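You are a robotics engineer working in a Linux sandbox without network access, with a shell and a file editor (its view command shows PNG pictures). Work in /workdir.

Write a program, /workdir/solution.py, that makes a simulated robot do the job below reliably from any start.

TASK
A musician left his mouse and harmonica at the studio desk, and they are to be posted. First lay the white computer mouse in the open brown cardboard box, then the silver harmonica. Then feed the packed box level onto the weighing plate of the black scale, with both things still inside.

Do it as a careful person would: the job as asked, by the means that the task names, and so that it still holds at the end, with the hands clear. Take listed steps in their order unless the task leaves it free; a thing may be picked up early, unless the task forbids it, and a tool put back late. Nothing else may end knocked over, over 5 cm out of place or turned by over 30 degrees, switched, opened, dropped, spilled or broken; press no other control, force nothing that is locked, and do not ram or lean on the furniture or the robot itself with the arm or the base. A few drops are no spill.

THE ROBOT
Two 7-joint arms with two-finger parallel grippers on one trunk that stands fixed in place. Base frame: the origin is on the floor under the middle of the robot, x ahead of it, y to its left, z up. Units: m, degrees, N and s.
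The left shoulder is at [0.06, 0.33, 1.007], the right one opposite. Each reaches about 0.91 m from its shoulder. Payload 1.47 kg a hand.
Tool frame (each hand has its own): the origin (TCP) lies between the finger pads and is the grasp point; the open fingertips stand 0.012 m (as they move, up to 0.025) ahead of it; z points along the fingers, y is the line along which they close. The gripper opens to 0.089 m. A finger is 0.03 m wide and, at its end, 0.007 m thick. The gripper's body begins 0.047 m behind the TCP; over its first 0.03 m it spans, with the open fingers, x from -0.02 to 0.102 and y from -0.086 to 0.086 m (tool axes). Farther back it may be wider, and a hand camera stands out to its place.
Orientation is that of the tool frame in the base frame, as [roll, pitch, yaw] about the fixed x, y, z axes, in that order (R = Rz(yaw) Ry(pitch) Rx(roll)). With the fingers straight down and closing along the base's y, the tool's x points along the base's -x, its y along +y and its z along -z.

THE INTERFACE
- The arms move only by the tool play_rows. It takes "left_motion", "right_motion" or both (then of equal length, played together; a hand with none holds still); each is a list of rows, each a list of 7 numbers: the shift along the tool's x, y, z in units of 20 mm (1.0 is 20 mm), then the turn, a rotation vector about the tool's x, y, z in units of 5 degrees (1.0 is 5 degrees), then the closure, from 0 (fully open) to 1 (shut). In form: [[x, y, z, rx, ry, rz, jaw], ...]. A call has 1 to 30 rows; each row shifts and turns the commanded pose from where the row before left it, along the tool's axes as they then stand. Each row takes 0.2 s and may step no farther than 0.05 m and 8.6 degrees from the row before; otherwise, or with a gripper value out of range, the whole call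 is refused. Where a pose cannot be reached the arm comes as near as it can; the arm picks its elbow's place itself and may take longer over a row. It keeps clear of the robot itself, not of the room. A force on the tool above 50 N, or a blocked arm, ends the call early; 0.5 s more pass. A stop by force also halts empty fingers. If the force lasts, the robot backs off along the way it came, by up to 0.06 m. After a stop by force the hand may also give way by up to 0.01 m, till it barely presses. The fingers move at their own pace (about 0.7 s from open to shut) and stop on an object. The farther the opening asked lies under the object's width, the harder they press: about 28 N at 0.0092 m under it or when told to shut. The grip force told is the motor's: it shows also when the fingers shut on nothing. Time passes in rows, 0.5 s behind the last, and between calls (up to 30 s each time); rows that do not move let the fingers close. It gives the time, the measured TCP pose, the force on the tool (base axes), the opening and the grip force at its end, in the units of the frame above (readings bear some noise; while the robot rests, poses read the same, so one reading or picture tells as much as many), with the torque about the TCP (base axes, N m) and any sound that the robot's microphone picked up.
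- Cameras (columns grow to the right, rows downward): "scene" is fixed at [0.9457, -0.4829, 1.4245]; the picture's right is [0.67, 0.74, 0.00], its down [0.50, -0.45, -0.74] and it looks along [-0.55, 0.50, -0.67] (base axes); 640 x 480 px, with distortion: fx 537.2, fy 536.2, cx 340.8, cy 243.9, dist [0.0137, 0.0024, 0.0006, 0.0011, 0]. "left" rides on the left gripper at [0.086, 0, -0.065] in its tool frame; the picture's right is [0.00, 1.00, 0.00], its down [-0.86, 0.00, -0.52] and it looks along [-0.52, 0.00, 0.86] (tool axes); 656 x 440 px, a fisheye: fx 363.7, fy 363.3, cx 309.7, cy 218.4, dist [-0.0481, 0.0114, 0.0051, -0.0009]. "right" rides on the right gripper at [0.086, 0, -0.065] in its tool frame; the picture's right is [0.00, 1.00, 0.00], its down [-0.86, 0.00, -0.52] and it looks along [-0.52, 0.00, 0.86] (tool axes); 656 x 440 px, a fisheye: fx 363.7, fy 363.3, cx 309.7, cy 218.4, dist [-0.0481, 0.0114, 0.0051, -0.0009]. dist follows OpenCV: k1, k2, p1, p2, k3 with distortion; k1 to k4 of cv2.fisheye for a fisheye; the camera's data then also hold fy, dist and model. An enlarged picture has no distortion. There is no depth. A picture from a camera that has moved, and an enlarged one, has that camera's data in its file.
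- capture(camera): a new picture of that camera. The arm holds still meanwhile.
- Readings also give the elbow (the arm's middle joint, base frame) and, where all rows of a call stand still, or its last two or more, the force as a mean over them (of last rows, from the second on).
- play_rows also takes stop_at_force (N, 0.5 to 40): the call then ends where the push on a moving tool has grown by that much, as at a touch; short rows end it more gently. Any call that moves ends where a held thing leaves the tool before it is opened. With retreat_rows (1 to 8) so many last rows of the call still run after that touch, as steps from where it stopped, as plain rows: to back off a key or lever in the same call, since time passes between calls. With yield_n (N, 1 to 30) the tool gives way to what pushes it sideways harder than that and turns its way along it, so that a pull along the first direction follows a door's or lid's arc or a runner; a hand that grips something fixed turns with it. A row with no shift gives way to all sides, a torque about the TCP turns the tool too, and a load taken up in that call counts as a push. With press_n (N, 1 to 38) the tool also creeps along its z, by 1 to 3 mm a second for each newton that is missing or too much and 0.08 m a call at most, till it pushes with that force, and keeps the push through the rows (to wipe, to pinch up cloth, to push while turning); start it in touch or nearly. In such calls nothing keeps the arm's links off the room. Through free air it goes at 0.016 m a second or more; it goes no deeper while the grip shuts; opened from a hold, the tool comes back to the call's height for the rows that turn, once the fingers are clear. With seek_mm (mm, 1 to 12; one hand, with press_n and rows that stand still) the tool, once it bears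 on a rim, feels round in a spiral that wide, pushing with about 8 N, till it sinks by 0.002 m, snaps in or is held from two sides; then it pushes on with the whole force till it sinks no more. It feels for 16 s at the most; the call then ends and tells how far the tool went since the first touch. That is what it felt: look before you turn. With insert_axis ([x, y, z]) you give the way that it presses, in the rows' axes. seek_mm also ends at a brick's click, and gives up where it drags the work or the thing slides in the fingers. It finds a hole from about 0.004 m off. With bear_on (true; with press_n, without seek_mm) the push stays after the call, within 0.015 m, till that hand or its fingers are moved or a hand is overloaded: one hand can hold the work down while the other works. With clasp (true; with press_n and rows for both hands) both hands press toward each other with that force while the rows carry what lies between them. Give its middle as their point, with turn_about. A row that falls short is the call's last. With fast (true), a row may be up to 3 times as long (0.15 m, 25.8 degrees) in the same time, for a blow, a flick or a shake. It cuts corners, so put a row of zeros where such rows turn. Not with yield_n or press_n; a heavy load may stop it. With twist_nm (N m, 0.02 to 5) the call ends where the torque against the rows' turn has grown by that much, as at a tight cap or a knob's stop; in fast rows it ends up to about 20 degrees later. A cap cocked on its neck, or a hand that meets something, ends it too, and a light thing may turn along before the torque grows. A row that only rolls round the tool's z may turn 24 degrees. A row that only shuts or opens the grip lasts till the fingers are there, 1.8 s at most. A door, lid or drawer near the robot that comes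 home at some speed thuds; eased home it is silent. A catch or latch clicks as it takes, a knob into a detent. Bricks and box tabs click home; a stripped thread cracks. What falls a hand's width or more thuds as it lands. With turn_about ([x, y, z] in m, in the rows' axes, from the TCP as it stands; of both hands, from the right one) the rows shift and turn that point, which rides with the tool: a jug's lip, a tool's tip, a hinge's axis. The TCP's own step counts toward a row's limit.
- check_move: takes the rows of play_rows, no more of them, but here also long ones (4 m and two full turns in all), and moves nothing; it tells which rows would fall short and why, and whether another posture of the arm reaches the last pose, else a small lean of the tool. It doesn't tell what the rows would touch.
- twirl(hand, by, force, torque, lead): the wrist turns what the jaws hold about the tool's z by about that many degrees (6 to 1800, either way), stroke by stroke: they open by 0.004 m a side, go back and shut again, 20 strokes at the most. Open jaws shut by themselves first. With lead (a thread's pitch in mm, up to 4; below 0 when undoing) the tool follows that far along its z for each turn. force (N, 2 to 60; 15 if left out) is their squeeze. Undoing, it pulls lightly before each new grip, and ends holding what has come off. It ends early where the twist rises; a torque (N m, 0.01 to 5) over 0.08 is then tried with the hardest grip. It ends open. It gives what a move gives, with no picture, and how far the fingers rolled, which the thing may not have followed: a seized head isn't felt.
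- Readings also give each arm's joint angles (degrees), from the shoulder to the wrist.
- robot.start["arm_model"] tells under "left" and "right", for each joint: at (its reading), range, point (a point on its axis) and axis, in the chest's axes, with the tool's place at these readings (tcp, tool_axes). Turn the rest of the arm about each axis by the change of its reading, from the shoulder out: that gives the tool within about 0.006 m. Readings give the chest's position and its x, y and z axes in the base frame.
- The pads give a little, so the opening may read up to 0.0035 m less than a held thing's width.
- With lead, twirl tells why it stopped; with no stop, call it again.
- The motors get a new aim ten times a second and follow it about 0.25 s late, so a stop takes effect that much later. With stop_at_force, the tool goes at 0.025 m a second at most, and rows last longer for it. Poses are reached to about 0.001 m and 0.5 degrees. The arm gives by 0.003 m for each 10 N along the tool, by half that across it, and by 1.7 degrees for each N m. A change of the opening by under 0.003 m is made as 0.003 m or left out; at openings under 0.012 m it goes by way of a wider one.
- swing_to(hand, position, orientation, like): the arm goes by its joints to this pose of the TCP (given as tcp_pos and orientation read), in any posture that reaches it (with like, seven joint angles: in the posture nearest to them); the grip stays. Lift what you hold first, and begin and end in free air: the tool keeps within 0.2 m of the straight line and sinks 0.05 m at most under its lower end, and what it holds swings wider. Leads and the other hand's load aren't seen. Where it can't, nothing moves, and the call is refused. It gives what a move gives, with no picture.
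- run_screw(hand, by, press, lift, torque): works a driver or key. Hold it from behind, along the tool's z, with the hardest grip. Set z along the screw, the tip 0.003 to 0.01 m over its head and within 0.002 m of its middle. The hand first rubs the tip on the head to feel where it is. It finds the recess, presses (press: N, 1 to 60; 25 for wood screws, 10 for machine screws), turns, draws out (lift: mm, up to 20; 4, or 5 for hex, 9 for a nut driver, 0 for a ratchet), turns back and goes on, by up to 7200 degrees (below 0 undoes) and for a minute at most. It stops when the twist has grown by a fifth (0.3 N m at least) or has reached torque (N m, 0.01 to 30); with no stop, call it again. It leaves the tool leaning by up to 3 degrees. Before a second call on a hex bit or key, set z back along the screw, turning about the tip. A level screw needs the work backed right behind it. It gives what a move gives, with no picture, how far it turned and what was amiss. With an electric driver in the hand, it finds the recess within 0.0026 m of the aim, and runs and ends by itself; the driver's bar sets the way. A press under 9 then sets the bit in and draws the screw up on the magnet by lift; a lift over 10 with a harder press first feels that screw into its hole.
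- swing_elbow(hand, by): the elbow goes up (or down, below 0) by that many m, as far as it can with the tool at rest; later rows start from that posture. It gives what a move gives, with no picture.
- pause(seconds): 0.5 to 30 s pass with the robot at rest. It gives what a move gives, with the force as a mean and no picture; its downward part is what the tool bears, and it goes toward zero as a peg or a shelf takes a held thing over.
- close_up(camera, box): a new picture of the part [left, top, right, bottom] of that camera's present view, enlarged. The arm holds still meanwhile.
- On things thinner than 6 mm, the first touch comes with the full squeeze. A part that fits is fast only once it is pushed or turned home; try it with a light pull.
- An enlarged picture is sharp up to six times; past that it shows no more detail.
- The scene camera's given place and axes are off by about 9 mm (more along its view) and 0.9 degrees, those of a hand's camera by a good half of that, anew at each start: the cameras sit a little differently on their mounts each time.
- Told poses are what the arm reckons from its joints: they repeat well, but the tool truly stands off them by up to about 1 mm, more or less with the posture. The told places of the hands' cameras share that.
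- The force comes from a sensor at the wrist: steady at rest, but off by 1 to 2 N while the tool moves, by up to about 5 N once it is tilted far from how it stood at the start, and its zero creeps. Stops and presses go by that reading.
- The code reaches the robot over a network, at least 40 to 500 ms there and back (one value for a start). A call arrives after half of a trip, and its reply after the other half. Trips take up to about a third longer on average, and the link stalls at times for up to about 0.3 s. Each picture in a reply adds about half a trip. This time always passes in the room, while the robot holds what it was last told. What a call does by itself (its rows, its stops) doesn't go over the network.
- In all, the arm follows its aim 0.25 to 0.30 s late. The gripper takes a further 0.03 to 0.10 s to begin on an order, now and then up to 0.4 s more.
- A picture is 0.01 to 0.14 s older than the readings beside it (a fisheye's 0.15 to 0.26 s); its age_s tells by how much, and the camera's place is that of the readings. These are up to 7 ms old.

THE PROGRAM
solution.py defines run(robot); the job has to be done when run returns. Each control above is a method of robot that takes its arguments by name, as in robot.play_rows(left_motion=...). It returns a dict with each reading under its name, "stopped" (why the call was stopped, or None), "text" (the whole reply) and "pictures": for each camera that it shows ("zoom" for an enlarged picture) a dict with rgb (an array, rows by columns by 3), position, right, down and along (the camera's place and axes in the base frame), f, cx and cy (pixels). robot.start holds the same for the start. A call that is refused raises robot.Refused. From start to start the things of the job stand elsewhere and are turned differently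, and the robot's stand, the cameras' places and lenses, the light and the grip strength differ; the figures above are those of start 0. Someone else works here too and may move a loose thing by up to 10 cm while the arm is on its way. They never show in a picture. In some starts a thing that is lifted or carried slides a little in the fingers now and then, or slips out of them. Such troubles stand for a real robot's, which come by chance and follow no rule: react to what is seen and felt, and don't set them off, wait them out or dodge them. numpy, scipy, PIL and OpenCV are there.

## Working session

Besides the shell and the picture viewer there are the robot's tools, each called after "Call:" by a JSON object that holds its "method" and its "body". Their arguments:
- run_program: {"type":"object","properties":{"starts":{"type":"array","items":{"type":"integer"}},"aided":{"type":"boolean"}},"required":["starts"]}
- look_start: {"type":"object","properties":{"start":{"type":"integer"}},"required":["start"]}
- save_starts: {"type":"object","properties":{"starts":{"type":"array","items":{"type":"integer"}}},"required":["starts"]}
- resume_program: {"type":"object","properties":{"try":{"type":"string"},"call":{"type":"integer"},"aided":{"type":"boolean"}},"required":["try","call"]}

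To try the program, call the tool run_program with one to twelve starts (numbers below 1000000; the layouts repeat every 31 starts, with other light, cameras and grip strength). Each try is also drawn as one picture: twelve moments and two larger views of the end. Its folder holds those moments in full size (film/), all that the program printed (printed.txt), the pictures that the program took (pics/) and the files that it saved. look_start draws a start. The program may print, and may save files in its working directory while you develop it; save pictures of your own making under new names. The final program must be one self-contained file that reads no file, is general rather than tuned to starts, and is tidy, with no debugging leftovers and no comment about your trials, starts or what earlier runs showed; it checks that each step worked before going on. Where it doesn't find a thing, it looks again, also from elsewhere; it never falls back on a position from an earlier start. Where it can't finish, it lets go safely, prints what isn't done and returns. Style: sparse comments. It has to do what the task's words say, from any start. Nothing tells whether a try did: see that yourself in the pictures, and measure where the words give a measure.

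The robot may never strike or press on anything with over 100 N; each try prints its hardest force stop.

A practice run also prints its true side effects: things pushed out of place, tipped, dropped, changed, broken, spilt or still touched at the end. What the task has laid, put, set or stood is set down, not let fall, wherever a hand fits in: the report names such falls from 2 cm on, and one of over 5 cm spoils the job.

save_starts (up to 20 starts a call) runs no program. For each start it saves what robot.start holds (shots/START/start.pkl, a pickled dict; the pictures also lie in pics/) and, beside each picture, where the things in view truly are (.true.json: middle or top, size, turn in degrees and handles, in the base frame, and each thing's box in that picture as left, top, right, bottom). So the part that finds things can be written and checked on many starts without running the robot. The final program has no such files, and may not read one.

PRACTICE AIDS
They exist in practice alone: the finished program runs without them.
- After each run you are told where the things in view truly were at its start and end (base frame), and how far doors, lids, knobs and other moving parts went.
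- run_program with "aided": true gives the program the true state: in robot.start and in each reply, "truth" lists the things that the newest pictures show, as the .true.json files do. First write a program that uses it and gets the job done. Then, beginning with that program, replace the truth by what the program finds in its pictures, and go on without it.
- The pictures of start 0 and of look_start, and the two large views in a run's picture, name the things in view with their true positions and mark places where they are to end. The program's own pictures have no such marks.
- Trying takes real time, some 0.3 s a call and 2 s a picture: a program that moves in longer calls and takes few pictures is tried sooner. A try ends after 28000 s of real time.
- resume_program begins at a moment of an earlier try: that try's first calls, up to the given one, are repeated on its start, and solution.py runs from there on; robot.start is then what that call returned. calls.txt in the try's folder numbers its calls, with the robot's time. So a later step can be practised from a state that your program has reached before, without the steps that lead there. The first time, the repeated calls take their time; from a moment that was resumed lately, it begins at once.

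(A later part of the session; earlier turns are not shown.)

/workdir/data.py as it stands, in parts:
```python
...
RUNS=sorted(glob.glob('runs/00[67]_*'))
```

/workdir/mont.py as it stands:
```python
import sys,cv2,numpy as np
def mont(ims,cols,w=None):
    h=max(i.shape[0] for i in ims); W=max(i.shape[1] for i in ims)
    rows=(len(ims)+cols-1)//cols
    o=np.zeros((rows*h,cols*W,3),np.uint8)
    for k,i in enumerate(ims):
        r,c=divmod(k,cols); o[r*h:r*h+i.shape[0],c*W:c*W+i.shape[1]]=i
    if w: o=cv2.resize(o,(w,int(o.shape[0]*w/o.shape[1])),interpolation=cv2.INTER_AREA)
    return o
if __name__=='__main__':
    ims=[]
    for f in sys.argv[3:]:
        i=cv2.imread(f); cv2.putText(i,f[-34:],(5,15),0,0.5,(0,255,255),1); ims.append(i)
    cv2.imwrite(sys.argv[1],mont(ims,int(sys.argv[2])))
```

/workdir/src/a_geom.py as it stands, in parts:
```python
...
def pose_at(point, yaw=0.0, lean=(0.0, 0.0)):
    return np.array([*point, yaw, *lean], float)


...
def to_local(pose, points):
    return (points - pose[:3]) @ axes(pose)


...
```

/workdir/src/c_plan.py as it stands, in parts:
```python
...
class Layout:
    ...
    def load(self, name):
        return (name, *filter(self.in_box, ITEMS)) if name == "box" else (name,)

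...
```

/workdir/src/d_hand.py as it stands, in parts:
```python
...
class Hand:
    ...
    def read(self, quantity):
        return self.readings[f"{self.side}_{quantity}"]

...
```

View /workdir/v/a.png

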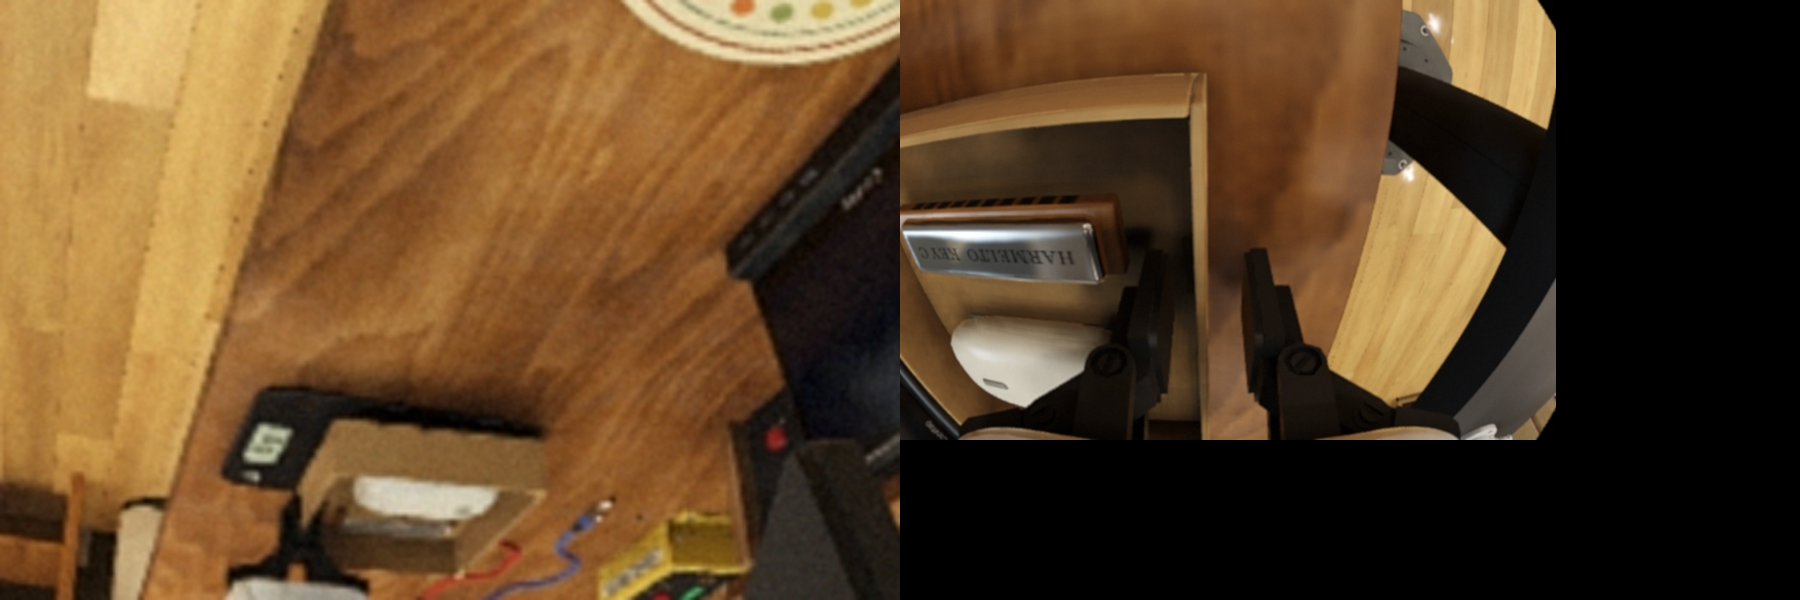

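```bash
cd /workdir && python3 -c "
exec(open('data.py').read())
import glob
for r in sorted(glob.glob('runs/009_*'))+RUNS:
  ds=[pickle.load(open(f,'rb')) for f in sorted(glob.glob(r+'/look*.pkl'))]
  tk=[i for i,d in enumerate(ds) if d['tags'][0]=='take']
  if not tk: continue
  a,b=ds[tk[-1]]['truth'],ds[-1]['truth']
  def rel(T,n):
    B=T['mailing box'];p=pose_at(B['centre'],B['yaw']);return to_local(p,np.array(T[n]['centre']))[:2]
  print(r,[np.round((rel(b,n)-rel(a,n))*1e3).tolist() for n in('computer mouse','harmonica')],np.round((np.array(b['kitchen scale']['centre'])-a['kitchen scale']['centre'])*1e3))
"; for s in 5 6 7; do grep '^#' runs/009_start$s/moves.txt | cut -d' ' -f3,4,13- | tr '\n' ';'; echo; done; grep -n 'carry' runs/009_start3/moves.txt | tail -3 | cut -c1-100; tail -c 600 runs/009_start3/calls.txt | head -3; ls runs/009_start3/pics | head -5
```

```text
runs/009_start3 [[0.0, 7.0], [2.0, 5.0]] [ 1. -5.  0.]
runs/009_start5 [[-1.0, -0.0], [-1.0, 2.0]] [0. 0. 0.]
runs/009_start6 [[-0.0, 1.0], [-0.0, -0.0]] [0. 0. 0.]
runs/009_start7 [[-1.0, 0.0], [-0.0, -0.0]] [0. 0. 0.]
box look_for q0.92 seen1.00 ERR [-2, -1, 0] -0;scale look_for q0.91 seen1.00 ERR [-3, 2, 0] -1;mouse look_for q0.93 seen1.00 ERR [0, -1, -3] -0;harmonica look_for q0.94 seen1.00 ERR [-2, 1, 0] -2;mouse confirm q0.92 seen1.00 ERR [-6, 0, -3] -1;box follow_box q0.85 seen0.60 ERR [-2, -2, 0] 0;box search_desk q0.90 seen1.00 ERR [-1, 1, 0] -1;scale search_desk q0.90 seen1.00 ERR [-3, 2, 0] -0;mouse search_desk q0.99 seen1.00 ERR [0, 3, 0] 1;harmonica search_desk q0.95 seen1.00 ERR [-2, 0, 0] -3;harmonica confirm q0.91 seen1.00 ERR [0, 1, 0] -1;box follow_box q0.85 seen0.59 ERR [1, -5, 0] -1;box search_desk q0.92 seen1.00 ERR [-2, -1, 0] -0;scale search_desk q0.91 seen1.00 ERR [-3, 2, 0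] -0;mouse search_desk q0.99 seen1.00 ERR [1, 3, 0] 1;harmonica search_desk q0.90 seen1.00 ERR [-1, 3, 0] -1;box confirm q0.71 seen0.83 ERR [-3, -3, 0] -1;scale follow_scale q0.79 seen0.68 ERR [-6, 13, 0] -1;box search_desk q0.91 seen1.00 ERR [-3, 2, 0] 0;scale search_desk q0.90 seen0.48 ERR [-3, 1, 0] -0;mouse search_desk q0.99 seen1.00 ERR [-1, 1, 0] -1;harmonica search_desk q0.87 seen1.00 ERR [-4, 2, 0] -2;
box look_for q0.91 seen1.00 ERR [-3, 3, 0] 0;scale look_for q0.87 seen1.00 ERR [-2, 4, 0] 0;mouse look_for q0.93 seen1.00 ERR [4, -5, -3] -1;harmonica look_for q0.95 seen1.00 ERR [-2, 5, 0] 0;mouse confirm q0.92 seen1.00 ERR [-7, 0, -3] -1;box follow_box q0.70 seen0.58 ERR [-2, 1, 0] 0;box search_desk q0.93 seen1.00 ERR [-1, -5, 0] 1;scale search_desk q0.87 seen1.00 ERR [-2, 3, 0] 0;mouse search_desk q0.99 seen1.00 ERR [2, -6, 0] -1;harmonica search_desk q0.94 seen1.00 ERR [-2, 5, 0] -0;harmonica confirm q0.87 seen1.00 ERR [1, 0, 0] 0;box follow_box q0.77 seen0.71 ERR [0, -1, 0] 1;box search_desk q0.92 seen1.00 ERR [-1, -5, 0] 0;scale search_desk q0.87 seen1.00 ERR [-2, 3, 0] 0;mouse search_desk q0.99 seen1.00 ERR [2, -6, 0] -0;harmonica search_desk q0.89 seen1.00 ERR [-1, 3, 0] -2;box confirm q0.90 seen0.70 ERR [2, 1, 0] 0;scale follow_scale q0.78 seen0.53 ERR [-11, -2, 0] 1;box search_desk q0.88 seen1.00 ERR [-1, 3, 0] 0;scale search_desk q0.82 seen0.50 ERR [-2, 2, 0] 0;mouse search_desk q0.98 seen1.00 ERR [1, 2, 0] 1;harmonica search_desk q0.84 seen1.00 ERR [-1, 4, 0] 0;
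box look_for q0.87 seen1.00 ERR [-4, 0, 0] -0;scale look_for q0.92 seen1.00 ERR [-3, 0, 0] -1;mouse look_for q0.93 seen1.00 ERR [0, -1, -3] -2;harmonica look_for q0.93 seen1.00 ERR [-3, -4, 0] -2;mouse confirm q0.93 seen1.00 ERR [-5, 1, -3] -0;box follow_box q0.82 seen0.61 ERR [-2, 0, 0] -1;box search_desk q0.85 seen1.00 ERR [-5, 0, 0] -1;scale search_desk q0.92 seen1.00 ERR [-4, -1, 0] -1;mouse search_desk q1.00 seen1.00 ERR [-2, -2, 0] -0;harmonica search_desk q0.94 seen1.00 ERR [-4, -4, 0] -0;harmonica confirm q0.91 seen1.00 ERR [-3, 0, 0] 0;box follow_box q0.74 seen0.65 ERR [-3, 0, 0] -1;box search_desk q0.87 seen1.00 ERR [-5, 0, 0] -0;scale search_desk q0.92 seen1.00 ERR [-4, 0, 0] -1;mouse search_desk q1.00 seen1.00 ERR [-3, -2, 0] -0;harmonica search_desk q0.90 seen1.00 ERR [0, -2, 0] -2;box confirm q0.65 seen0.83 ERR [-1, 2, 0] -1;scale follow_scale q0.81 seen0.69 ERR [-9, 14, 0] 0;box search_desk q0.84 seen1.00 ERR [-5, 0, 0] -1;scale search_desk q0.93 seen0.48 ERR [-4, -1, 0] -1;mouse search_desk q1.00 seen1.00 ERR [-2, -1, 0] -1;harmonica search_desk q0.87 seen1.00 ERR [-4, -1, 0] -0;
44:102.0 r carry n1 -> [0.525, -0.076, 0.842, 0.6, 0.104, -0.399] miss [0.1, -0.2, -0.2, -0.0, 0.1, 
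63:152.8 r carry n17 -> [0.447, -0.324, 0.834, -89.001, -0.403, 0.193] miss [0.7, 0.4, 1.0, 0.3, -0.
66:163.8 r carry n1 -> [0.446, -0.325, 0.833, -89.5, 0.099, 0.101] miss [-0.1, 0.1, -0.9, -0.2, 0.1,
rows
53 118.9 s play_rows
54 119.4 s capture
000_left.json
000_left.png
000_right.json
000_right.png
000_scene.json
```

Call:
{"method": "run_program", "body": {"starts": [43,48,54,57,59,45,49,51,60,47,31,32], "aided": true}}

```text
start 43: the program ran to its end; ended at 348 s after 159 calls; force stops 0; side effects: none; picture: runs/010_start43/film.png
truly, at the start (base frame, m): computer mouse middle [0.565, 0.225, 0.776], turned -78.0 degrees; mailing box top [0.565, -0.083, 0.763], turned 86.0 degrees; harmonica middle [0.705, -0.054, 0.769], turned -21.0 degrees; mailing box middle [0.565, -0.083, 0.78], turned 86.0 degrees; kitchen scale pan top [0.568, -0.3, 0.778], turned -90.0 degrees; kitchen scale tare button middle [0.464, -0.355, 0.779], slid to -0.0 (shut 0.0, open 0.002); kitchen scale middle [0.55, -0.3, 0.769], turned -90.0 degrees; round mouse pad middle [0.587, 0.235, 0.761], turned -90.0 degrees; small video monitor middle [0.717, 0.102, 0.838], turned -92.0 degrees
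truly, at the end (base frame, m): computer mouse middle [0.571, -0.269, 0.794], turned -90.0 degrees; mailing box top [0.567, -0.3, 0.781], turned 89.0 degrees; harmonica middle [0.567, -0.344, 0.793], turned -2.0 degrees; mailing box middle [0.567, -0.3, 0.798], turned 89.0 degrees; kitchen scale pan top [0.568, -0.3, 0.778], turned -90.0 degrees; round mouse pad middle [0.587, 0.235, 0.761], turned -90.0 degrees; kitchen scale middle [0.55, -0.3, 0.769], turned -90.0 degrees; small video monitor middle [0.717, 0.102, 0.838], turned -92.0 degrees; kitchen scale tare button middle [0.464, -0.355, 0.779], slid to -0.0 (shut 0.0, open 0.002); computer power button middle [0.814, -0.156, 0.844], slid to -0.0 (shut 0.0, open 0.003)
truly, parts that move: kitchen scale tare button slides from 0 (shut) to 2 (open) mm: -0 at the start, -0 to -0 on the way, -0 at the end; computer power button slides from 0 (shut) to 3 (open) mm: -0 at the start, -0 to -0 on the way, -0 at the end; modeller power button slides from 0 (shut) to 3 (open) mm: -0 at the start, -0 to -0 on the way, -0 at the end; modeller level knob turns from 0 (shut) to 270 (open) degrees: 135 at the start, 135 to 135 on the way, 135 at the end; modeller treble knob turns from 0 (shut) to 270 (open) degrees: 135 at the start, 135 to 135 on the way, 135 at the end; modeller bass knob turns from 0 (shut) to 270 (open) degrees: 135 at the start, 135 to 135 on the way, 135 at the end; modeller store button slides from 0 (shut) to 3 (open) mm: -0 at the start, -0 to -0 on the way, -0 at the end; modeller drive knob turns from 0 (shut) to 270 (open) degrees: 135 at the start, 135 to 135 on the way, 135 at the end
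Looking again: the mouse slipped out of the fingers.
Looking again: the harmonica slipped out of the fingers.
Looking again: the fingers met something on the way to the harmonica.
Looking again: the harmonica slipped out of the fingers.
Done.
cpu 42 looks 45

start 48: the program ran to its end; ended at 321 s after 141 calls; force stops 0; side effects: none; picture: runs/010_start48/film.png
truly, at the start (base frame, m): computer mouse middle [0.565, 0.275, 0.776], turned -78.0 degrees; mailing box top [0.539, -0.018, 0.763], turned -119.0 degrees; harmonica middle [0.78, -0.145, 0.769], turned 57.0 degrees; mailing box middle [0.539, -0.018, 0.78], turned -119.0 degrees; kitchen scale pan top [0.568, -0.25, 0.778], turned -90.0 degrees; kitchen scale tare button middle [0.464, -0.305, 0.779], slid to -0.0 (shut 0.0, open 0.002); kitchen scale middle [0.55, -0.25, 0.769], turned -90.0 degrees; round mouse pad middle [0.587, 0.285, 0.761], turned -90.0 degrees; small video monitor middle [0.717, 0.152, 0.838], turned -92.0 degrees; first red patch lead plug middle [0.71, -0.323, 0.766], turned -1.0 degrees; computer power button middle [0.814, -0.106, 0.844], slid to -0.0 (shut 0.0, open 0.003)
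truly, at the end (base frame, m): computer mouse middle [0.568, -0.22, 0.794], turned -89.0 degrees; mailing box top [0.566, -0.25, 0.781], turned -90.0 degrees; harmonica middle [0.564, -0.293, 0.79], turned -180.0 degrees; mailing box middle [0.566, -0.25, 0.798], turned -90.0 degrees; kitchen scale pan top [0.568, -0.25, 0.778], turned -90.0 degrees; kitchen scale middle [0.55, -0.25, 0.769], turned -90.0 degrees; kitchen scale tare button middle [0.464, -0.305, 0.779], slid to -0.0 (shut 0.0, open 0.002); small video monitor middle [0.717, 0.152, 0.838], turned -92.0 degrees; round mouse pad middle [0.587, 0.285, 0.761], turned -90.0 degrees; computer power button middle [0.814, -0.106, 0.844], slid to -0.0 (shut 0.0, open 0.003); first red patch lead plug middle [0.71, -0.323, 0.766], turned -1.0 degrees
truly, parts that move: kitchen scale tare button slides from 0 (shut) to 2 (open) mm: -0 at the start, -0 to -0 on the way, -0 at the end; computer power button slides from 0 (shut) to 3 (open) mm: -0 at the start, -0 to -0 on the way, -0 at the end; modeller power button slides from 0 (shut) to 3 (open) mm: -0 at the start, -0 to -0 on the way, -0 at the end; modeller level knob turns from 0 (shut) to 270 (open) degrees: 135 at the start, 135 to 135 on the way, 135 at the end; modeller treble knob turns from 0 (shut) to 270 (open) degrees: 135 at the start, 135 to 135 on the way, 135 at the end; modeller bass knob turns from 0 (shut) to 270 (open) degrees: 135 at the start, 135 to 135 on the way, 135 at the end; modeller store button slides from 0 (shut) to 3 (open) mm: -0 at the start, -0 to -0 on the way, -0 at the end; modeller drive knob turns from 0 (shut) to 270 (open) degrees: 135 at the start, 135 to 135 on the way, 135 at the end
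Looking again: the box has moved.
Looking again: the box has moved.
Looking again: the box has moved.
Looking again: the box has moved.
Done.
cpu 43 looks 42

start 54: the program ran to its end; ended at 467 s after 169 calls; force stops 0; side effects: none; picture: runs/010_start54/film.png
truly, at the start (base frame, m): computer mouse middle [0.615, 0.375, 0.776], turned -78.0 degrees; mailing box top [0.57, 0.088, 0.763], turned 9.0 degrees; harmonica middle [0.838, -0.071, 0.769], turned -73.0 degrees; mailing box middle [0.57, 0.088, 0.78], turned 9.0 degrees; kitchen scale pan top [0.618, -0.15, 0.778], turned -90.0 degrees; kitchen scale tare button middle [0.514, -0.205, 0.779], slid to -0.0 (shut 0.0, open 0.002); kitchen scale middle [0.6, -0.15, 0.769], turned -90.0 degrees; first red patch lead plug middle [0.76, -0.223, 0.766], turned -1.0 degrees; round mouse pad middle [0.637, 0.385, 0.761], turned -90.0 degrees
truly, at the end (base frame, m): computer mouse middle [0.615, -0.183, 0.794], turned -92.0 degrees; mailing box top [0.615, -0.155, 0.781], turned -90.0 degrees; harmonica middle [0.618, -0.114, 0.79], turned -180.0 degrees; mailing box middle [0.615, -0.155, 0.798], turned -90.0 degrees; kitchen scale pan top [0.618, -0.15, 0.778], turned -90.0 degrees; kitchen scale tare button middle [0.514, -0.205, 0.779], slid to -0.0 (shut 0.0, open 0.002); kitchen scale middle [0.6, -0.15, 0.769], turned -90.0 degrees; small video monitor middle [0.767, 0.252, 0.838], turned -92.0 degrees; first red patch lead plug middle [0.76, -0.223, 0.766], turned -1.0 degrees; round mouse pad middle [0.637, 0.385, 0.761], turned -90.0 degrees
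truly, parts that move: kitchen scale tare button slides from 0 (shut) to 2 (open) mm: -0 at the start, -0 to -0 on the way, -0 at the end; modeller level knob turns from 0 (shut) to 270 (open) degrees: 135 at the start, 135 to 135 on the way, 135 at the end; modeller treble knob turns from 0 (shut) to 270 (open) degrees: 135 at the start, 135 to 135 on the way, 135 at the end; modeller bass knob turns from 0 (shut) to 270 (open) degrees: 135 at the start, 135 to 135 on the way, 135 at the end; modeller store button slides from 0 (shut) to 3 (open) mm: -0 at the start, -0 to -0 on the way, -0 at the end; modeller drive knob turns from 0 (shut) to 270 (open) degrees: 135 at the start, 135 to 135 on the way, 135 at the end; modeller preset dial turns from 0 (shut) to 160 (open) degrees: 0 at the start, 0 to 0 on the way, 0 at the end; computer power button slides from 0 (shut) to 3 (open) mm: -0 at the start, -0 to -0 on the way, -0 at the end
Looking again: the right hand fell short: out of reach.
Looking again: the left hand fell short: out of reach.
Looking again: the left hand fell short: out of reach.
Looking again: the left hand fell short: out of reach.
Done.
cpu 50 looks 45

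start 57: the program ran to its end; ended at 322 s after 139 calls; force stops 0; side effects: none; picture: runs/010_start57/film.png
truly, at the start (base frame, m): computer mouse middle [0.365, 0.225, 0.776], turned -78.0 degrees; mailing box top [0.323, -0.085, 0.763], turned -10.0 degrees; harmonica middle [0.574, -0.208, 0.769], turned -124.0 degrees; mailing box middle [0.323, -0.085, 0.78], turned -10.0 degrees; kitchen scale pan top [0.368, -0.3, 0.778], turned -90.0 degrees; first red patch lead plug middle [0.51, -0.373, 0.766], turned -1.0 degrees; first blue patch lead plug middle [0.58, -0.383, 0.766], turned -1.0 degrees; computer power button middle [0.614, -0.156, 0.844], slid to -0.0 (shut 0.0, open 0.003); cable tester test button middle [0.692, -0.47, 0.814], slid to -0.0 (shut 0.0, open 0.003); computer record button middle [0.614, -0.156, 0.797], slid to -0.0 (shut 0.0, open 0.003); small video monitor middle [0.517, 0.103, 0.838], turned -92.0 degrees; kitchen scale middle [0.35, -0.3, 0.769], turned -90.0 degrees; red patch lead middle [0.53, -0.54, 0.764]; blue patch lead middle [0.6, -0.55, 0.764]; right monitor speaker middle [0.791, -0.125, 1.092], turned -104.0 degrees; round mouse pad middle [0.387, 0.235, 0.761], turned -90.0 degrees
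truly, at the end (base frame, m): computer mouse middle [0.373, -0.329, 0.794], turned -87.0 degrees; mailing box top [0.37, -0.296, 0.781], turned -90.0 degrees; harmonica middle [0.369, -0.251, 0.79], turned -178.0 degrees; mailing box middle [0.37, -0.296, 0.798], turned -90.0 degrees; kitchen scale pan top [0.368, -0.3, 0.778], turned -90.0 degrees; round mouse pad middle [0.387, 0.235, 0.761], turned -90.0 degrees; kitchen scale middle [0.35, -0.3, 0.769], turned -90.0 degrees; small video monitor middle [0.517, 0.103, 0.838], turned -92.0 degrees; kitchen scale tare button middle [0.264, -0.355, 0.779], slid to -0.0 (shut 0.0, open 0.002); computer power button middle [0.614, -0.156, 0.844], slid to -0.0 (shut 0.0, open 0.003); computer record button middle [0.614, -0.156, 0.797], slid to -0.0 (shut 0.0, open 0.003)
truly, parts that move: computer power button slides from 0 (shut) to 3 (open) mm: -0 at the start, -0 to -0 on the way, -0 at the end; cable tester test button slides from 0 (shut) to 3 (open) mm: -0 at the start, -0 to -0 on the way, -0 at the end; computer record button slides from 0 (shut) to 3 (open) mm: -0 at the start, -0 to -0 on the way, -0 at the end; kitchen scale tare button slides from 0 (shut) to 2 (open) mm: -0 at the start, -0 to -0 on the way, -0 at the end; modeller power button slides from 0 (shut) to 3 (open) mm: -0 at the start, -0 to -0 on the way, -0 at the end; modeller preset dial turns from 0 (shut) to 160 (open) degrees: 0 at the start, 0 to 0 on the way, 0 at the end; modeller store button slides from 0 (shut) to 3 (open) mm: -0 at the start, -0 to -0 on the way, -0 at the end; modeller drive knob turns from 0 (shut) to 270 (open) degrees: 135 at the start, 135 to 135 on the way, 135 at the end
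Looking again: the fingers met something on the way to the harmonica.
Looking again: the box slipped out of the fingers.
Done.
cpu 43 looks 41

start 59: the program ran to its end; ended at 206 s after 96 calls; force stops 0; side effects: none; picture: runs/010_start59/film.png
truly, at the start (base frame, m): computer mouse middle [0.565, 0.225, 0.776], turned -78.0 degrees; mailing box top [0.497, -0.026, 0.763], turned 80.0 degrees; harmonica middle [0.767, -0.103, 0.769], turned -143.0 degrees; mailing box middle [0.497, -0.026, 0.78], turned 80.0 degrees; kitchen scale pan top [0.568, -0.3, 0.778], turned -90.0 degrees; round mouse pad middle [0.587, 0.235, 0.761], turned -90.0 degrees; small video monitor middle [0.717, 0.102, 0.838], turned -92.0 degrees; kitchen scale tare button middle [0.464, -0.355, 0.779], slid to -0.0 (shut 0.0, open 0.002); kitchen scale middle [0.55, -0.3, 0.769], turned -90.0 degrees; computer power button middle [0.814, -0.156, 0.844], slid to -0.0 (shut 0.0, open 0.003); first red patch lead plug middle [0.71, -0.373, 0.766], turned -1.0 degrees
truly, at the end (base frame, m): computer mouse middle [0.571, -0.274, 0.794], turned -91.0 degrees; mailing box top [0.566, -0.301, 0.781], turned 90.0 degrees; harmonica middle [0.568, -0.346, 0.79], turned 180.0 degrees; mailing box middle [0.566, -0.301, 0.798], turned 90.0 degrees; kitchen scale pan top [0.568, -0.3, 0.778], turned -90.0 degrees; round mouse pad middle [0.587, 0.235, 0.761], turned -90.0 degrees; kitchen scale middle [0.55, -0.3, 0.769], turned -90.0 degrees; small video monitor middle [0.717, 0.102, 0.838], turned -92.0 degrees; kitchen scale tare button middle [0.464, -0.355, 0.779], slid to -0.0 (shut 0.0, open 0.002); computer power button middle [0.814, -0.156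, 0.844], slid to -0.0 (shut 0.0, open 0.003)
truly, parts that move: kitchen scale tare button slides from 0 (shut) to 2 (open) mm: -0 at the start, -0 to -0 on the way, -0 at the end; computer power button slides from 0 (shut) to 3 (open) mm: -0 at the start, -0 to -0 on the way, -0 at the end; modeller power button slides from 0 (shut) to 3 (open) mm: -0 at the start, -0 to -0 on the way, -0 at the end; modeller level knob turns from 0 (shut) to 270 (open) degrees: 135 at the start, 135 to 135 on the way, 135 at the end; modeller treble knob turns from 0 (shut) to 270 (open) degrees: 135 at the start, 135 to 135 on the way, 135 at the end; modeller bass knob turns from 0 (shut) to 270 (open) degrees: 135 at the start, 135 to 135 on the way, 135 at the end; modeller store button slides from 0 (shut) to 3 (open) mm: -0 at the start, -0 to -0 on the way, -0 at the end; modeller drive knob turns from 0 (shut) to 270 (open) degrees: 135 at the start, 135 to 135 on the way, 135 at the end
Done.
cpu 29 looks 30

start 45: the program ran to its end; ended at 243 s after 109 calls; force stops 0; side effects: none; picture: runs/010_start45/film.png
truly, at the start (base frame, m): computer mouse middle [0.565, 0.275, 0.776], turned -78.0 degrees; mailing box top [0.504, 0.029, 0.763], turned -12.0 degrees; harmonica middle [0.673, -0.011, 0.769], turned -32.0 degrees; mailing box middle [0.504, 0.029, 0.78], turned -12.0 degrees; kitchen scale pan top [0.568, -0.25, 0.778], turned -90.0 degrees; round mouse pad middle [0.587, 0.285, 0.761], turned -90.0 degrees; kitchen scale tare button middle [0.464, -0.305, 0.779], slid to -0.0 (shut 0.0, open 0.002); kitchen scale middle [0.55, -0.25, 0.769], turned -90.0 degrees; small video monitor middle [0.717, 0.153, 0.838], turned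 -92.0 degrees
truly, at the end (base frame, m): computer mouse middle [0.557, -0.282, 0.794], turned 89.0 degrees; mailing box top [0.566, -0.256, 0.781], turned -89.0 degrees; harmonica middle [0.565, -0.208, 0.79], turned 1.0 degrees; mailing box middle [0.566, -0.256, 0.798], turned -89.0 degrees; kitchen scale pan top [0.568, -0.25, 0.778], turned -90.0 degrees; kitchen scale middle [0.55, -0.25, 0.769], turned -90.0 degrees; kitchen scale tare button middle [0.464, -0.305, 0.779], slid to -0.0 (shut 0.0, open 0.002); small video monitor middle [0.717, 0.153, 0.838], turned -92.0 degrees; round mouse pad middle [0.587, 0.285, 0.761], turned -90.0 degrees; computer power button middle [0.814, -0.106, 0.844], slid to -0.0 (shut 0.0, open 0.003); first red patch lead plug middle [0.71, -0.323, 0.766], turned -1.0 degrees
truly, parts that move: kitchen scale tare button slides from 0 (shut) to 2 (open) mm: -0 at the start, -0 to -0 on the way, -0 at the end; computer power button slides from 0 (shut) to 3 (open) mm: -0 at the start, -0 to -0 on the way, -0 at the end; modeller power button slides from 0 (shut) to 3 (open) mm: -0 at the start, -0 to -0 on the way, -0 at the end; modeller level knob turns from 0 (shut) to 270 (open) degrees: 135 at the start, 135 to 135 on the way, 135 at the end; modeller treble knob turns from 0 (shut) to 270 (open) degrees: 135 at the start, 135 to 135 on the way, 135 at the end; modeller bass knob turns from 0 (shut) to 270 (open) degrees: 135 at the start, 135 to 135 on the way, 135 at the end; modeller store button slides from 0 (shut) to 3 (open) mm: -0 at the start, -0 to -0 on the way, -0 at the end; modeller drive knob turns from 0 (shut) to 270 (open) degrees: 135 at the start, 135 to 135 on the way, 135 at the end
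Looking again: the mouse slipped out of the fingers.
Done.
cpu 29 looks 35

start 49: the program ran to its end; ended at 382 s after 153 calls; force stops 0; side effects: none; picture: runs/010_start49/film.png
truly, at the start (base frame, m): computer mouse middle [0.565, 0.225, 0.776], turned -78.0 degrees; mailing box top [0.509, -0.086, 0.763], turned -12.0 degrees; harmonica middle [0.753, -0.161, 0.769], turned -168.0 degrees; mailing box middle [0.509, -0.086, 0.78], turned -12.0 degrees; kitchen scale pan top [0.568, -0.3, 0.778], turned -90.0 degrees; kitchen scale middle [0.55, -0.3, 0.769], turned -90.0 degrees; kitchen scale tare button middle [0.464, -0.355, 0.779], slid to -0.0 (shut 0.0, open 0.002); round mouse pad middle [0.587, 0.235, 0.761], turned -90.0 degrees; first red patch lead plug middle [0.71, -0.373, 0.766], turned -1.0 degrees; small video monitor middle [0.717, 0.102, 0.838], turned -92.0 degrees; computer power button middle [0.814, -0.156, 0.844], slid to -0.0 (shut 0.0, open 0.003); first blue patch lead plug middle [0.78, -0.383, 0.766], turned -1.0 degrees; computer record button middle [0.814, -0.156, 0.797], slid to -0.0 (shut 0.0, open 0.003); red patch lead middle [0.73, -0.54, 0.764]
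truly, at the end (base frame, m): computer mouse middle [0.578, -0.333, 0.794], turned -92.0 degrees; mailing box top [0.57, -0.308, 0.781], turned -90.0 degrees; harmonica middle [0.558, -0.385, 0.796], turned 180.0 degrees; mailing box middle [0.57, -0.308, 0.798], turned -90.0 degrees; kitchen scale pan top [0.568, -0.3, 0.778], turned -90.0 degrees; kitchen scale tare button middle [0.464, -0.355, 0.779], slid to -0.0 (shut 0.0, open 0.002); kitchen scale middle [0.55, -0.3, 0.769], turned -90.0 degrees; first red patch lead plug middle [0.71, -0.373, 0.766], turned -1.0 degrees; first blue patch lead plug middle [0.78, -0.383, 0.766], turned -1.0 degrees; red patch lead middle [0.73, -0.54, 0.764]; computer power button middle [0.814, -0.156, 0.844], slid to -0.0 (shut 0.0, open 0.003); round mouse pad middle [0.587, 0.235, 0.761], turned -90.0 degrees
truly, parts that move: kitchen scale tare button slides from 0 (shut) to 2 (open) mm: -0 at the start, -0 to -0 on the way, -0 at the end; computer power button slides from 0 (shut) to 3 (open) mm: -0 at the start, -0 to -0 on the way, -0 at the end; computer record button slides from 0 (shut) to 3 (open) mm: -0 at the start, -0 to -0 on the way, -0 at the end; modeller level knob turns from 0 (shut) to 270 (open) degrees: 135 at the start, 135 to 135 on the way, 135 at the end; modeller treble knob turns from 0 (shut) to 270 (open) degrees: 135 at the start, 135 to 135 on the way, 135 at the end; modeller bass knob turns from 0 (shut) to 270 (open) degrees: 135 at the start, 135 to 135 on the way, 135 at the end; modeller store button slides from 0 (shut) to 3 (open) mm: -0 at the start, -0 to -0 on the way, -0 at the end; modeller drive knob turns from 0 (shut) to 270 (open) degrees: 135 at the start, 135 to 135 on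 the way, 135 at the end
Looking again: there is no way to set the harmonica down at the box.
Looking again: the harmonica slipped out of the fingers.
Looking again: there is no way to get at the harmonica.
Looking again: there is no way to get at the harmonica.
Done.
cpu 61 looks 49

start 51: the program ran to its end; ended at 193 s after 93 calls; force stops 0; side effects: none; picture: runs/010_start51/film.png
truly, at the start (base frame, m): computer mouse middle [0.515, 0.275, 0.776], turned -78.0 degrees; mailing box top [0.452, 0.013, 0.763], turned 35.0 degrees; harmonica middle [0.712, -0.069, 0.769], turned 144.0 degrees; mailing box middle [0.452, 0.013, 0.78], turned 35.0 degrees; kitchen scale pan top [0.518, -0.25, 0.778], turned -90.0 degrees; round mouse pad middle [0.537, 0.285, 0.761], turned -90.0 degrees; small video monitor middle [0.667, 0.152, 0.838], turned -92.0 degrees; kitchen scale middle [0.5, -0.25, 0.769], turned -90.0 degrees; kitchen scale tare button middle [0.414, -0.305, 0.779], slid to -0.0 (shut 0.0, open 0.002); computer power button middle [0.764, -0.106, 0.844], slid to -0.0 (shut 0.0, open 0.003); first red patch lead plug middle [0.66, -0.323, 0.766], turned -1.0 degrees; computer record button middle [0.764, -0.106, 0.797], slid to -0.0 (shut 0.0, open 0.003); modeller level knob middle [0.759, 0.431, 0.789], turned to 135.0 degrees (shut 0.0, open 270.0)
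truly, at the end (base frame, m): computer mouse middle [0.521, -0.219, 0.794], turned -90.0 degrees; mailing box top [0.516, -0.246, 0.781], turned 90.0 degrees; harmonica middle [0.523, -0.287, 0.79], turned -180.0 degrees; mailing box middle [0.516, -0.246, 0.798], turned 90.0 degrees; kitchen scale pan top [0.518, -0.25, 0.778], turned -90.0 degrees; kitchen scale middle [0.5, -0.25, 0.769], turned -90.0 degrees; kitchen scale tare button middle [0.414, -0.305, 0.779], slid to -0.0 (shut 0.0, open 0.002); small video monitor middle [0.667, 0.152, 0.838], turned -92.0 degrees; round mouse pad middle [0.537, 0.285, 0.761], turned -90.0 degrees; computer power button middle [0.764, -0.106, 0.844], slid to -0.0 (shut 0.0, open 0.003); first red patch lead plug middle [0.66, -0.323, 0.766], turned -1.0 degrees
truly, parts that move: kitchen scale tare button slides from 0 (shut) to 2 (open) mm: -0 at the start, -0 to -0 on the way, -0 at the end; computer power button slides from 0 (shut) to 3 (open) mm: -0 at the start, -0 to -0 on the way, -0 at the end; computer record button slides from 0 (shut) to 3 (open) mm: -0 at the start, -0 to -0 on the way, -0 at the end; modeller level knob turns from 0 (shut) to 270 (open) degrees: 135 at the start, 135 to 135 on the way, 135 at the end; modeller power button slides from 0 (shut) to 3 (open) mm: -0 at the start, -0 to -0 on the way, -0 at the end; modeller treble knob turns from 0 (shut) to 270 (open) degrees: 135 at the start, 135 to 135 on the way, 135 at the end; modeller bass knob turns from 0 (shut) to 270 (open) degrees: 135 at the start, 135 to 135 on the way, 135 at the end; modeller store button slides from 0 (shut) to 3 (open) mm: -0 at the start, -0 to -0 on the way, -0 at the end
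Looking again: the harmonica does not seem to be between the fingers.
Done.
cpu 25 looks 31

start 60: the program ran to its end; ended at 201 s after 98 calls; force stops 0; side effects: none; picture: runs/010_start60/film.png
truly, at the start (base frame, m): computer mouse middle [0.515, 0.175, 0.776], turned -78.0 degrees; mailing box top [0.511, -0.146, 0.763], turned -97.0 degrees; harmonica middle [0.705, -0.129, 0.769], turned 41.0 degrees; mailing box middle [0.511, -0.146, 0.78], turned -97.0 degrees; kitchen scale pan top [0.518, -0.35, 0.778], turned -90.0 degrees; kitchen scale middle [0.5, -0.35, 0.769], turned -90.0 degrees; kitchen scale tare button middle [0.414, -0.405, 0.779], slid to -0.0 (shut 0.0, open 0.002); round mouse pad middle [0.537, 0.185, 0.761], turned -90.0 degrees; small video monitor middle [0.667, 0.052, 0.838], turned -92.0 degrees; computer power button middle [0.764, -0.206, 0.844], slid to -0.0 (shut 0.0, open 0.003)
truly, at the end (base frame, m): computer mouse middle [0.515, -0.32, 0.794], turned -88.0 degrees; mailing box top [0.515, -0.348, 0.781], turned -89.0 degrees; harmonica middle [0.517, -0.394, 0.79], turned -177.0 degrees; mailing box middle [0.515, -0.348, 0.798], turned -89.0 degrees; kitchen scale pan top [0.518, -0.35, 0.778], turned -90.0 degrees; round mouse pad middle [0.537, 0.185, 0.761], turned -90.0 degrees; kitchen scale middle [0.5, -0.35, 0.769], turned -90.0 degrees; small video monitor middle [0.667, 0.052, 0.838], turned -92.0 degrees; kitchen scale tare button middle [0.414, -0.405, 0.779], slid to -0.0 (shut 0.0, open 0.002); computer power button middle [0.764, -0.206, 0.844], slid to -0.0 (shut 0.0, open 0.003)
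truly, parts that move: kitchen scale tare button slides from 0 (shut) to 2 (open) mm: -0 at the start, -0 to -0 on the way, -0 at the end; computer power button slides from 0 (shut) to 3 (open) mm: -0 at the start, -0 to -0 on the way, -0 at the end; modeller power button slides from 0 (shut) to 3 (open) mm: -0 at the start, -0 to -0 on the way, -0 at the end; modeller level knob turns from 0 (shut) to 270 (open) degrees: 135 at the start, 135 to 135 on the way, 135 at the end; modeller treble knob turns from 0 (shut) to 270 (open) degrees: 135 at the start, 135 to 135 on the way, 135 at the end; modeller bass knob turns from 0 (shut) to 270 (open) degrees: 135 at the start, 135 to 135 on the way, 135 at the end; modeller store button slides from 0 (shut) to 3 (open) mm: -0 at the start, -0 to -0 on the way, -0 at the end; modeller drive knob turns from 0 (shut) to 270 (open) degrees: 135 at the start, 135 to 135 on the way, 135 at the end
Looking again: the mouse slipped out of the fingers.
Done.
cpu 26 looks 31

start 47: the program ran to its end; ended at 293 s after 153 calls; force stops 0; side effects: none; picture: runs/010_start47/film.png
truly, at the start (base frame, m): computer mouse middle [0.565, 0.275, 0.776], turned -78.0 degrees; mailing box top [0.527, 0.05, 0.763], turned 160.0 degrees; harmonica middle [0.762, -0.136, 0.769], turned 46.0 degrees; mailing box middle [0.527, 0.05, 0.78], turned 160.0 degrees; kitchen scale pan top [0.568, -0.25, 0.778], turned -90.0 degrees; kitchen scale tare button middle [0.464, -0.305, 0.779], slid to -0.0 (shut 0.0, open 0.002); round mouse pad middle [0.587, 0.285, 0.761], turned -90.0 degrees; kitchen scale middle [0.55, -0.25, 0.769], turned -90.0 degrees; small video monitor middle [0.717, 0.153, 0.838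], turned -92.0 degrees
truly, at the end (base frame, m): computer mouse middle [0.567, -0.22, 0.794], turned -92.0 degrees; mailing box top [0.568, -0.249, 0.781], turned 89.0 degrees; harmonica middle [0.568, -0.291, 0.79], turned -1.0 degrees; mailing box middle [0.568, -0.249, 0.798], turned 89.0 degrees; kitchen scale pan top [0.568, -0.25, 0.778], turned -90.0 degrees; kitchen scale middle [0.55, -0.25, 0.769], turned -90.0 degrees; kitchen scale tare button middle [0.464, -0.305, 0.779], slid to -0.0 (shut 0.0, open 0.002); small video monitor middle [0.717, 0.153, 0.838], turned -92.0 degrees; round mouse pad middle [0.587, 0.285, 0.761], turned -90.0 degrees; computer power button middle [0.814, -0.106, 0.844], slid to -0.0 (shut 0.0, open 0.003); first red patch lead plug middle [0.71, -0.323, 0.766], turned -1.0 degrees
truly, parts that move: kitchen scale tare button slides from 0 (shut) to 2 (open) mm: -0 at the start, -0 to -0 on the way, -0 at the end; computer power button slides from 0 (shut) to 3 (open) mm: -0 at the start, -0 to -0 on the way, -0 at the end; modeller level knob turns from 0 (shut) to 270 (open) degrees: 135 at the start, 135 to 135 on the way, 135 at the end; modeller treble knob turns from 0 (shut) to 270 (open) degrees: 135 at the start, 135 to 135 on the way, 135 at the end; modeller bass knob turns from 0 (shut) to 270 (open) degrees: 135 at the start, 135 to 135 on the way, 135 at the end; modeller store button slides from 0 (shut) to 3 (open) mm: -0 at the start, -0 to -0 on the way, -0 at the end; modeller drive knob turns from 0 (shut) to 270 (open) degrees: 135 at the start, 135 to 135 on the way, 135 at the end; modeller preset dial turns from 0 (shut) to 160 (open) degrees: 0 at the start, 0 to 0 on the way, 0 at the end
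Looking again: there is no way to set the mouse down at the box.
Looking again: the mouse slipped out of the fingers.
Looking again: the mouse slipped out of the fingers.
Done.
cpu 37 looks 47

start 31: the program ran to its end; ended at 219 s after 90 calls; force stops 0; side effects: none; picture: runs/010_start31/film.png
truly, at the start (base frame, m): computer mouse middle [0.565, 0.275, 0.776], turned -78.0 degrees; mailing box top [0.561, 0.084, 0.763], turned -85.0 degrees; harmonica middle [0.72, -0.043, 0.769], turned 88.0 degrees; mailing box middle [0.561, 0.084, 0.78], turned -85.0 degrees; kitchen scale pan top [0.568, -0.25, 0.778], turned -90.0 degrees; kitchen scale middle [0.55, -0.25, 0.769], turned -90.0 degrees; kitchen scale tare button middle [0.464, -0.305, 0.779], slid to -0.0 (shut 0.0, open 0.002); round mouse pad middle [0.587, 0.285, 0.761], turned -90.0 degrees; small video monitor middle [0.717, 0.153, 0.838], turned -92.0 degrees; computer power button middle [0.814, -0.106, 0.844], slid to -0.0 (shut 0.0, open 0.003); first red patch lead plug middle [0.71, -0.323, 0.766], turned -1.0 degrees
truly, at the end (base frame, m): computer mouse middle [0.569, -0.278, 0.794], turned -90.0 degrees; mailing box top [0.565, -0.251, 0.781], turned -90.0 degrees; harmonica middle [0.562, -0.207, 0.79], turned -1.0 degrees; mailing box middle [0.565, -0.251, 0.798], turned -90.0 degrees; kitchen scale pan top [0.568, -0.25, 0.778], turned -90.0 degrees; kitchen scale middle [0.55, -0.25, 0.769], turned -90.0 degrees; kitchen scale tare button middle [0.464, -0.305, 0.779], slid to -0.0 (shut 0.0, open 0.002); small video monitor middle [0.717, 0.153, 0.838], turned -92.0 degrees; round mouse pad middle [0.587, 0.285, 0.761], turned -90.0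 degrees; computer power button middle [0.814, -0.106, 0.844], slid to -0.0 (shut 0.0, open 0.003); first red patch lead plug middle [0.71, -0.323, 0.766], turned -1.0 degrees
truly, parts that move: kitchen scale tare button slides from 0 (shut) to 2 (open) mm: -0 at the start, -0 to -0 on the way, -0 at the end; computer power button slides from 0 (shut) to 3 (open) mm: -0 at the start, -0 to -0 on the way, -0 at the end; modeller power button slides from 0 (shut) to 3 (open) mm: -0 at the start, -0 to -0 on the way, -0 at the end; modeller level knob turns from 0 (shut) to 270 (open) degrees: 135 at the start, 135 to 135 on the way, 135 at the end; modeller treble knob turns from 0 (shut) to 270 (open) degrees: 135 at the start, 135 to 135 on the way, 135 at the end; modeller bass knob turns from 0 (shut) to 270 (open) degrees: 135 at the start, 135 to 135 on the way, 135 at the end; modeller store button slides from 0 (shut) to 3 (open) mm: -0 at the start, -0 to -0 on the way, -0 at the end; modeller drive knob turns from 0 (shut) to 270 (open) degrees: 135 at the start, 135 to 135 on the way, 135 at the end
Done.
cpu 26 looks 31

start 32: the program ran to its end; ended at 195 s after 97 calls; force stops 0; side effects: none; picture: runs/010_start32/film.png
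truly, at the start (base frame, m): computer mouse middle [0.565, 0.225, 0.776], turned -78.0 degrees; mailing box top [0.502, -0.062, 0.763], turned 29.0 degrees; harmonica middle [0.72, -0.196, 0.769], turned 97.0 degrees; mailing box middle [0.502, -0.062, 0.78], turned 29.0 degrees; kitchen scale pan top [0.568, -0.3, 0.778], turned -90.0 degrees; kitchen scale middle [0.55, -0.3, 0.769], turned -90.0 degrees; kitchen scale tare button middle [0.464, -0.355, 0.779], slid to -0.0 (shut 0.0, open 0.002); first red patch lead plug middle [0.71, -0.373, 0.766], turned -1.0 degrees; first blue patch lead plug middle [0.78, -0.383, 0.766], turned -1.0 degrees; computer power button middle [0.814, -0.156, 0.844], slid to -0.0 (shut 0.0, open 0.003); red patch lead middle [0.73, -0.54, 0.764]; computer record button middle [0.814, -0.156, 0.797], slid to -0.0 (shut 0.0, open 0.003); round mouse pad middle [0.587, 0.235, 0.761], turned -90.0 degrees; cable tester test button middle [0.892, -0.47, 0.814], slid to -0.0 (shut 0.0, open 0.003); blue patch lead middle [0.8, -0.55, 0.764]; small video monitor middle [0.717, 0.102, 0.838], turned -92.0 degrees
truly, at the end (base frame, m): computer mouse middle [0.569, -0.27, 0.794], turned -90.0 degrees; mailing box top [0.568, -0.3, 0.781], turned 90.0 degrees; harmonica middle [0.569, -0.345, 0.79], turned -180.0 degrees; mailing box middle [0.568, -0.3, 0.798], turned 90.0 degrees; kitchen scale pan top [0.568, -0.3, 0.778], turned -90.0 degrees; round mouse pad middle [0.587, 0.235, 0.761], turned -90.0 degrees; kitchen scale middle [0.55, -0.3, 0.769], turned -90.0 degrees; small video monitor middle [0.717, 0.102, 0.838], turned -92.0 degrees; kitchen scale tare button middle [0.464, -0.355, 0.779], slid to -0.0 (shut 0.0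, open 0.002); computer power button middle [0.814, -0.156, 0.844], slid to -0.0 (shut 0.0, open 0.003)
truly, parts that move: kitchen scale tare button slides from 0 (shut) to 2 (open) mm: -0 at the start, -0 to -0 on the way, -0 at the end; computer power button slides from 0 (shut) to 3 (open) mm: -0 at the start, -0 to -0 on the way, -0 at the end; computer record button slides from 0 (shut) to 3 (open) mm: -0 at the start, -0 to -0 on the way, -0 at the end; cable tester test button slides from 0 (shut) to 3 (open) mm: -0 at the start, -0 to -0 on the way, -0 at the end; modeller power button slides from 0 (shut) to 3 (open) mm: -0 at the start, -0 to -0 on the way, -0 at the end; modeller level knob turns from 0 (shut) to 270 (open) degrees: 135 at the start, 135 to 135 on the way, 135 at the end; modeller treble knob turns from 0 (shut) to 270 (open) degrees: 135 at the start, 135 to 135 on the way, 135 at the end; modeller bass knob turns from 0 (shut) to 270 (open) degrees: 135 at the start, 135 to 135 on the way, 135 at the end
Looking again: the box slipped out of the fingers.
Done.
cpu 28 looks 31
```

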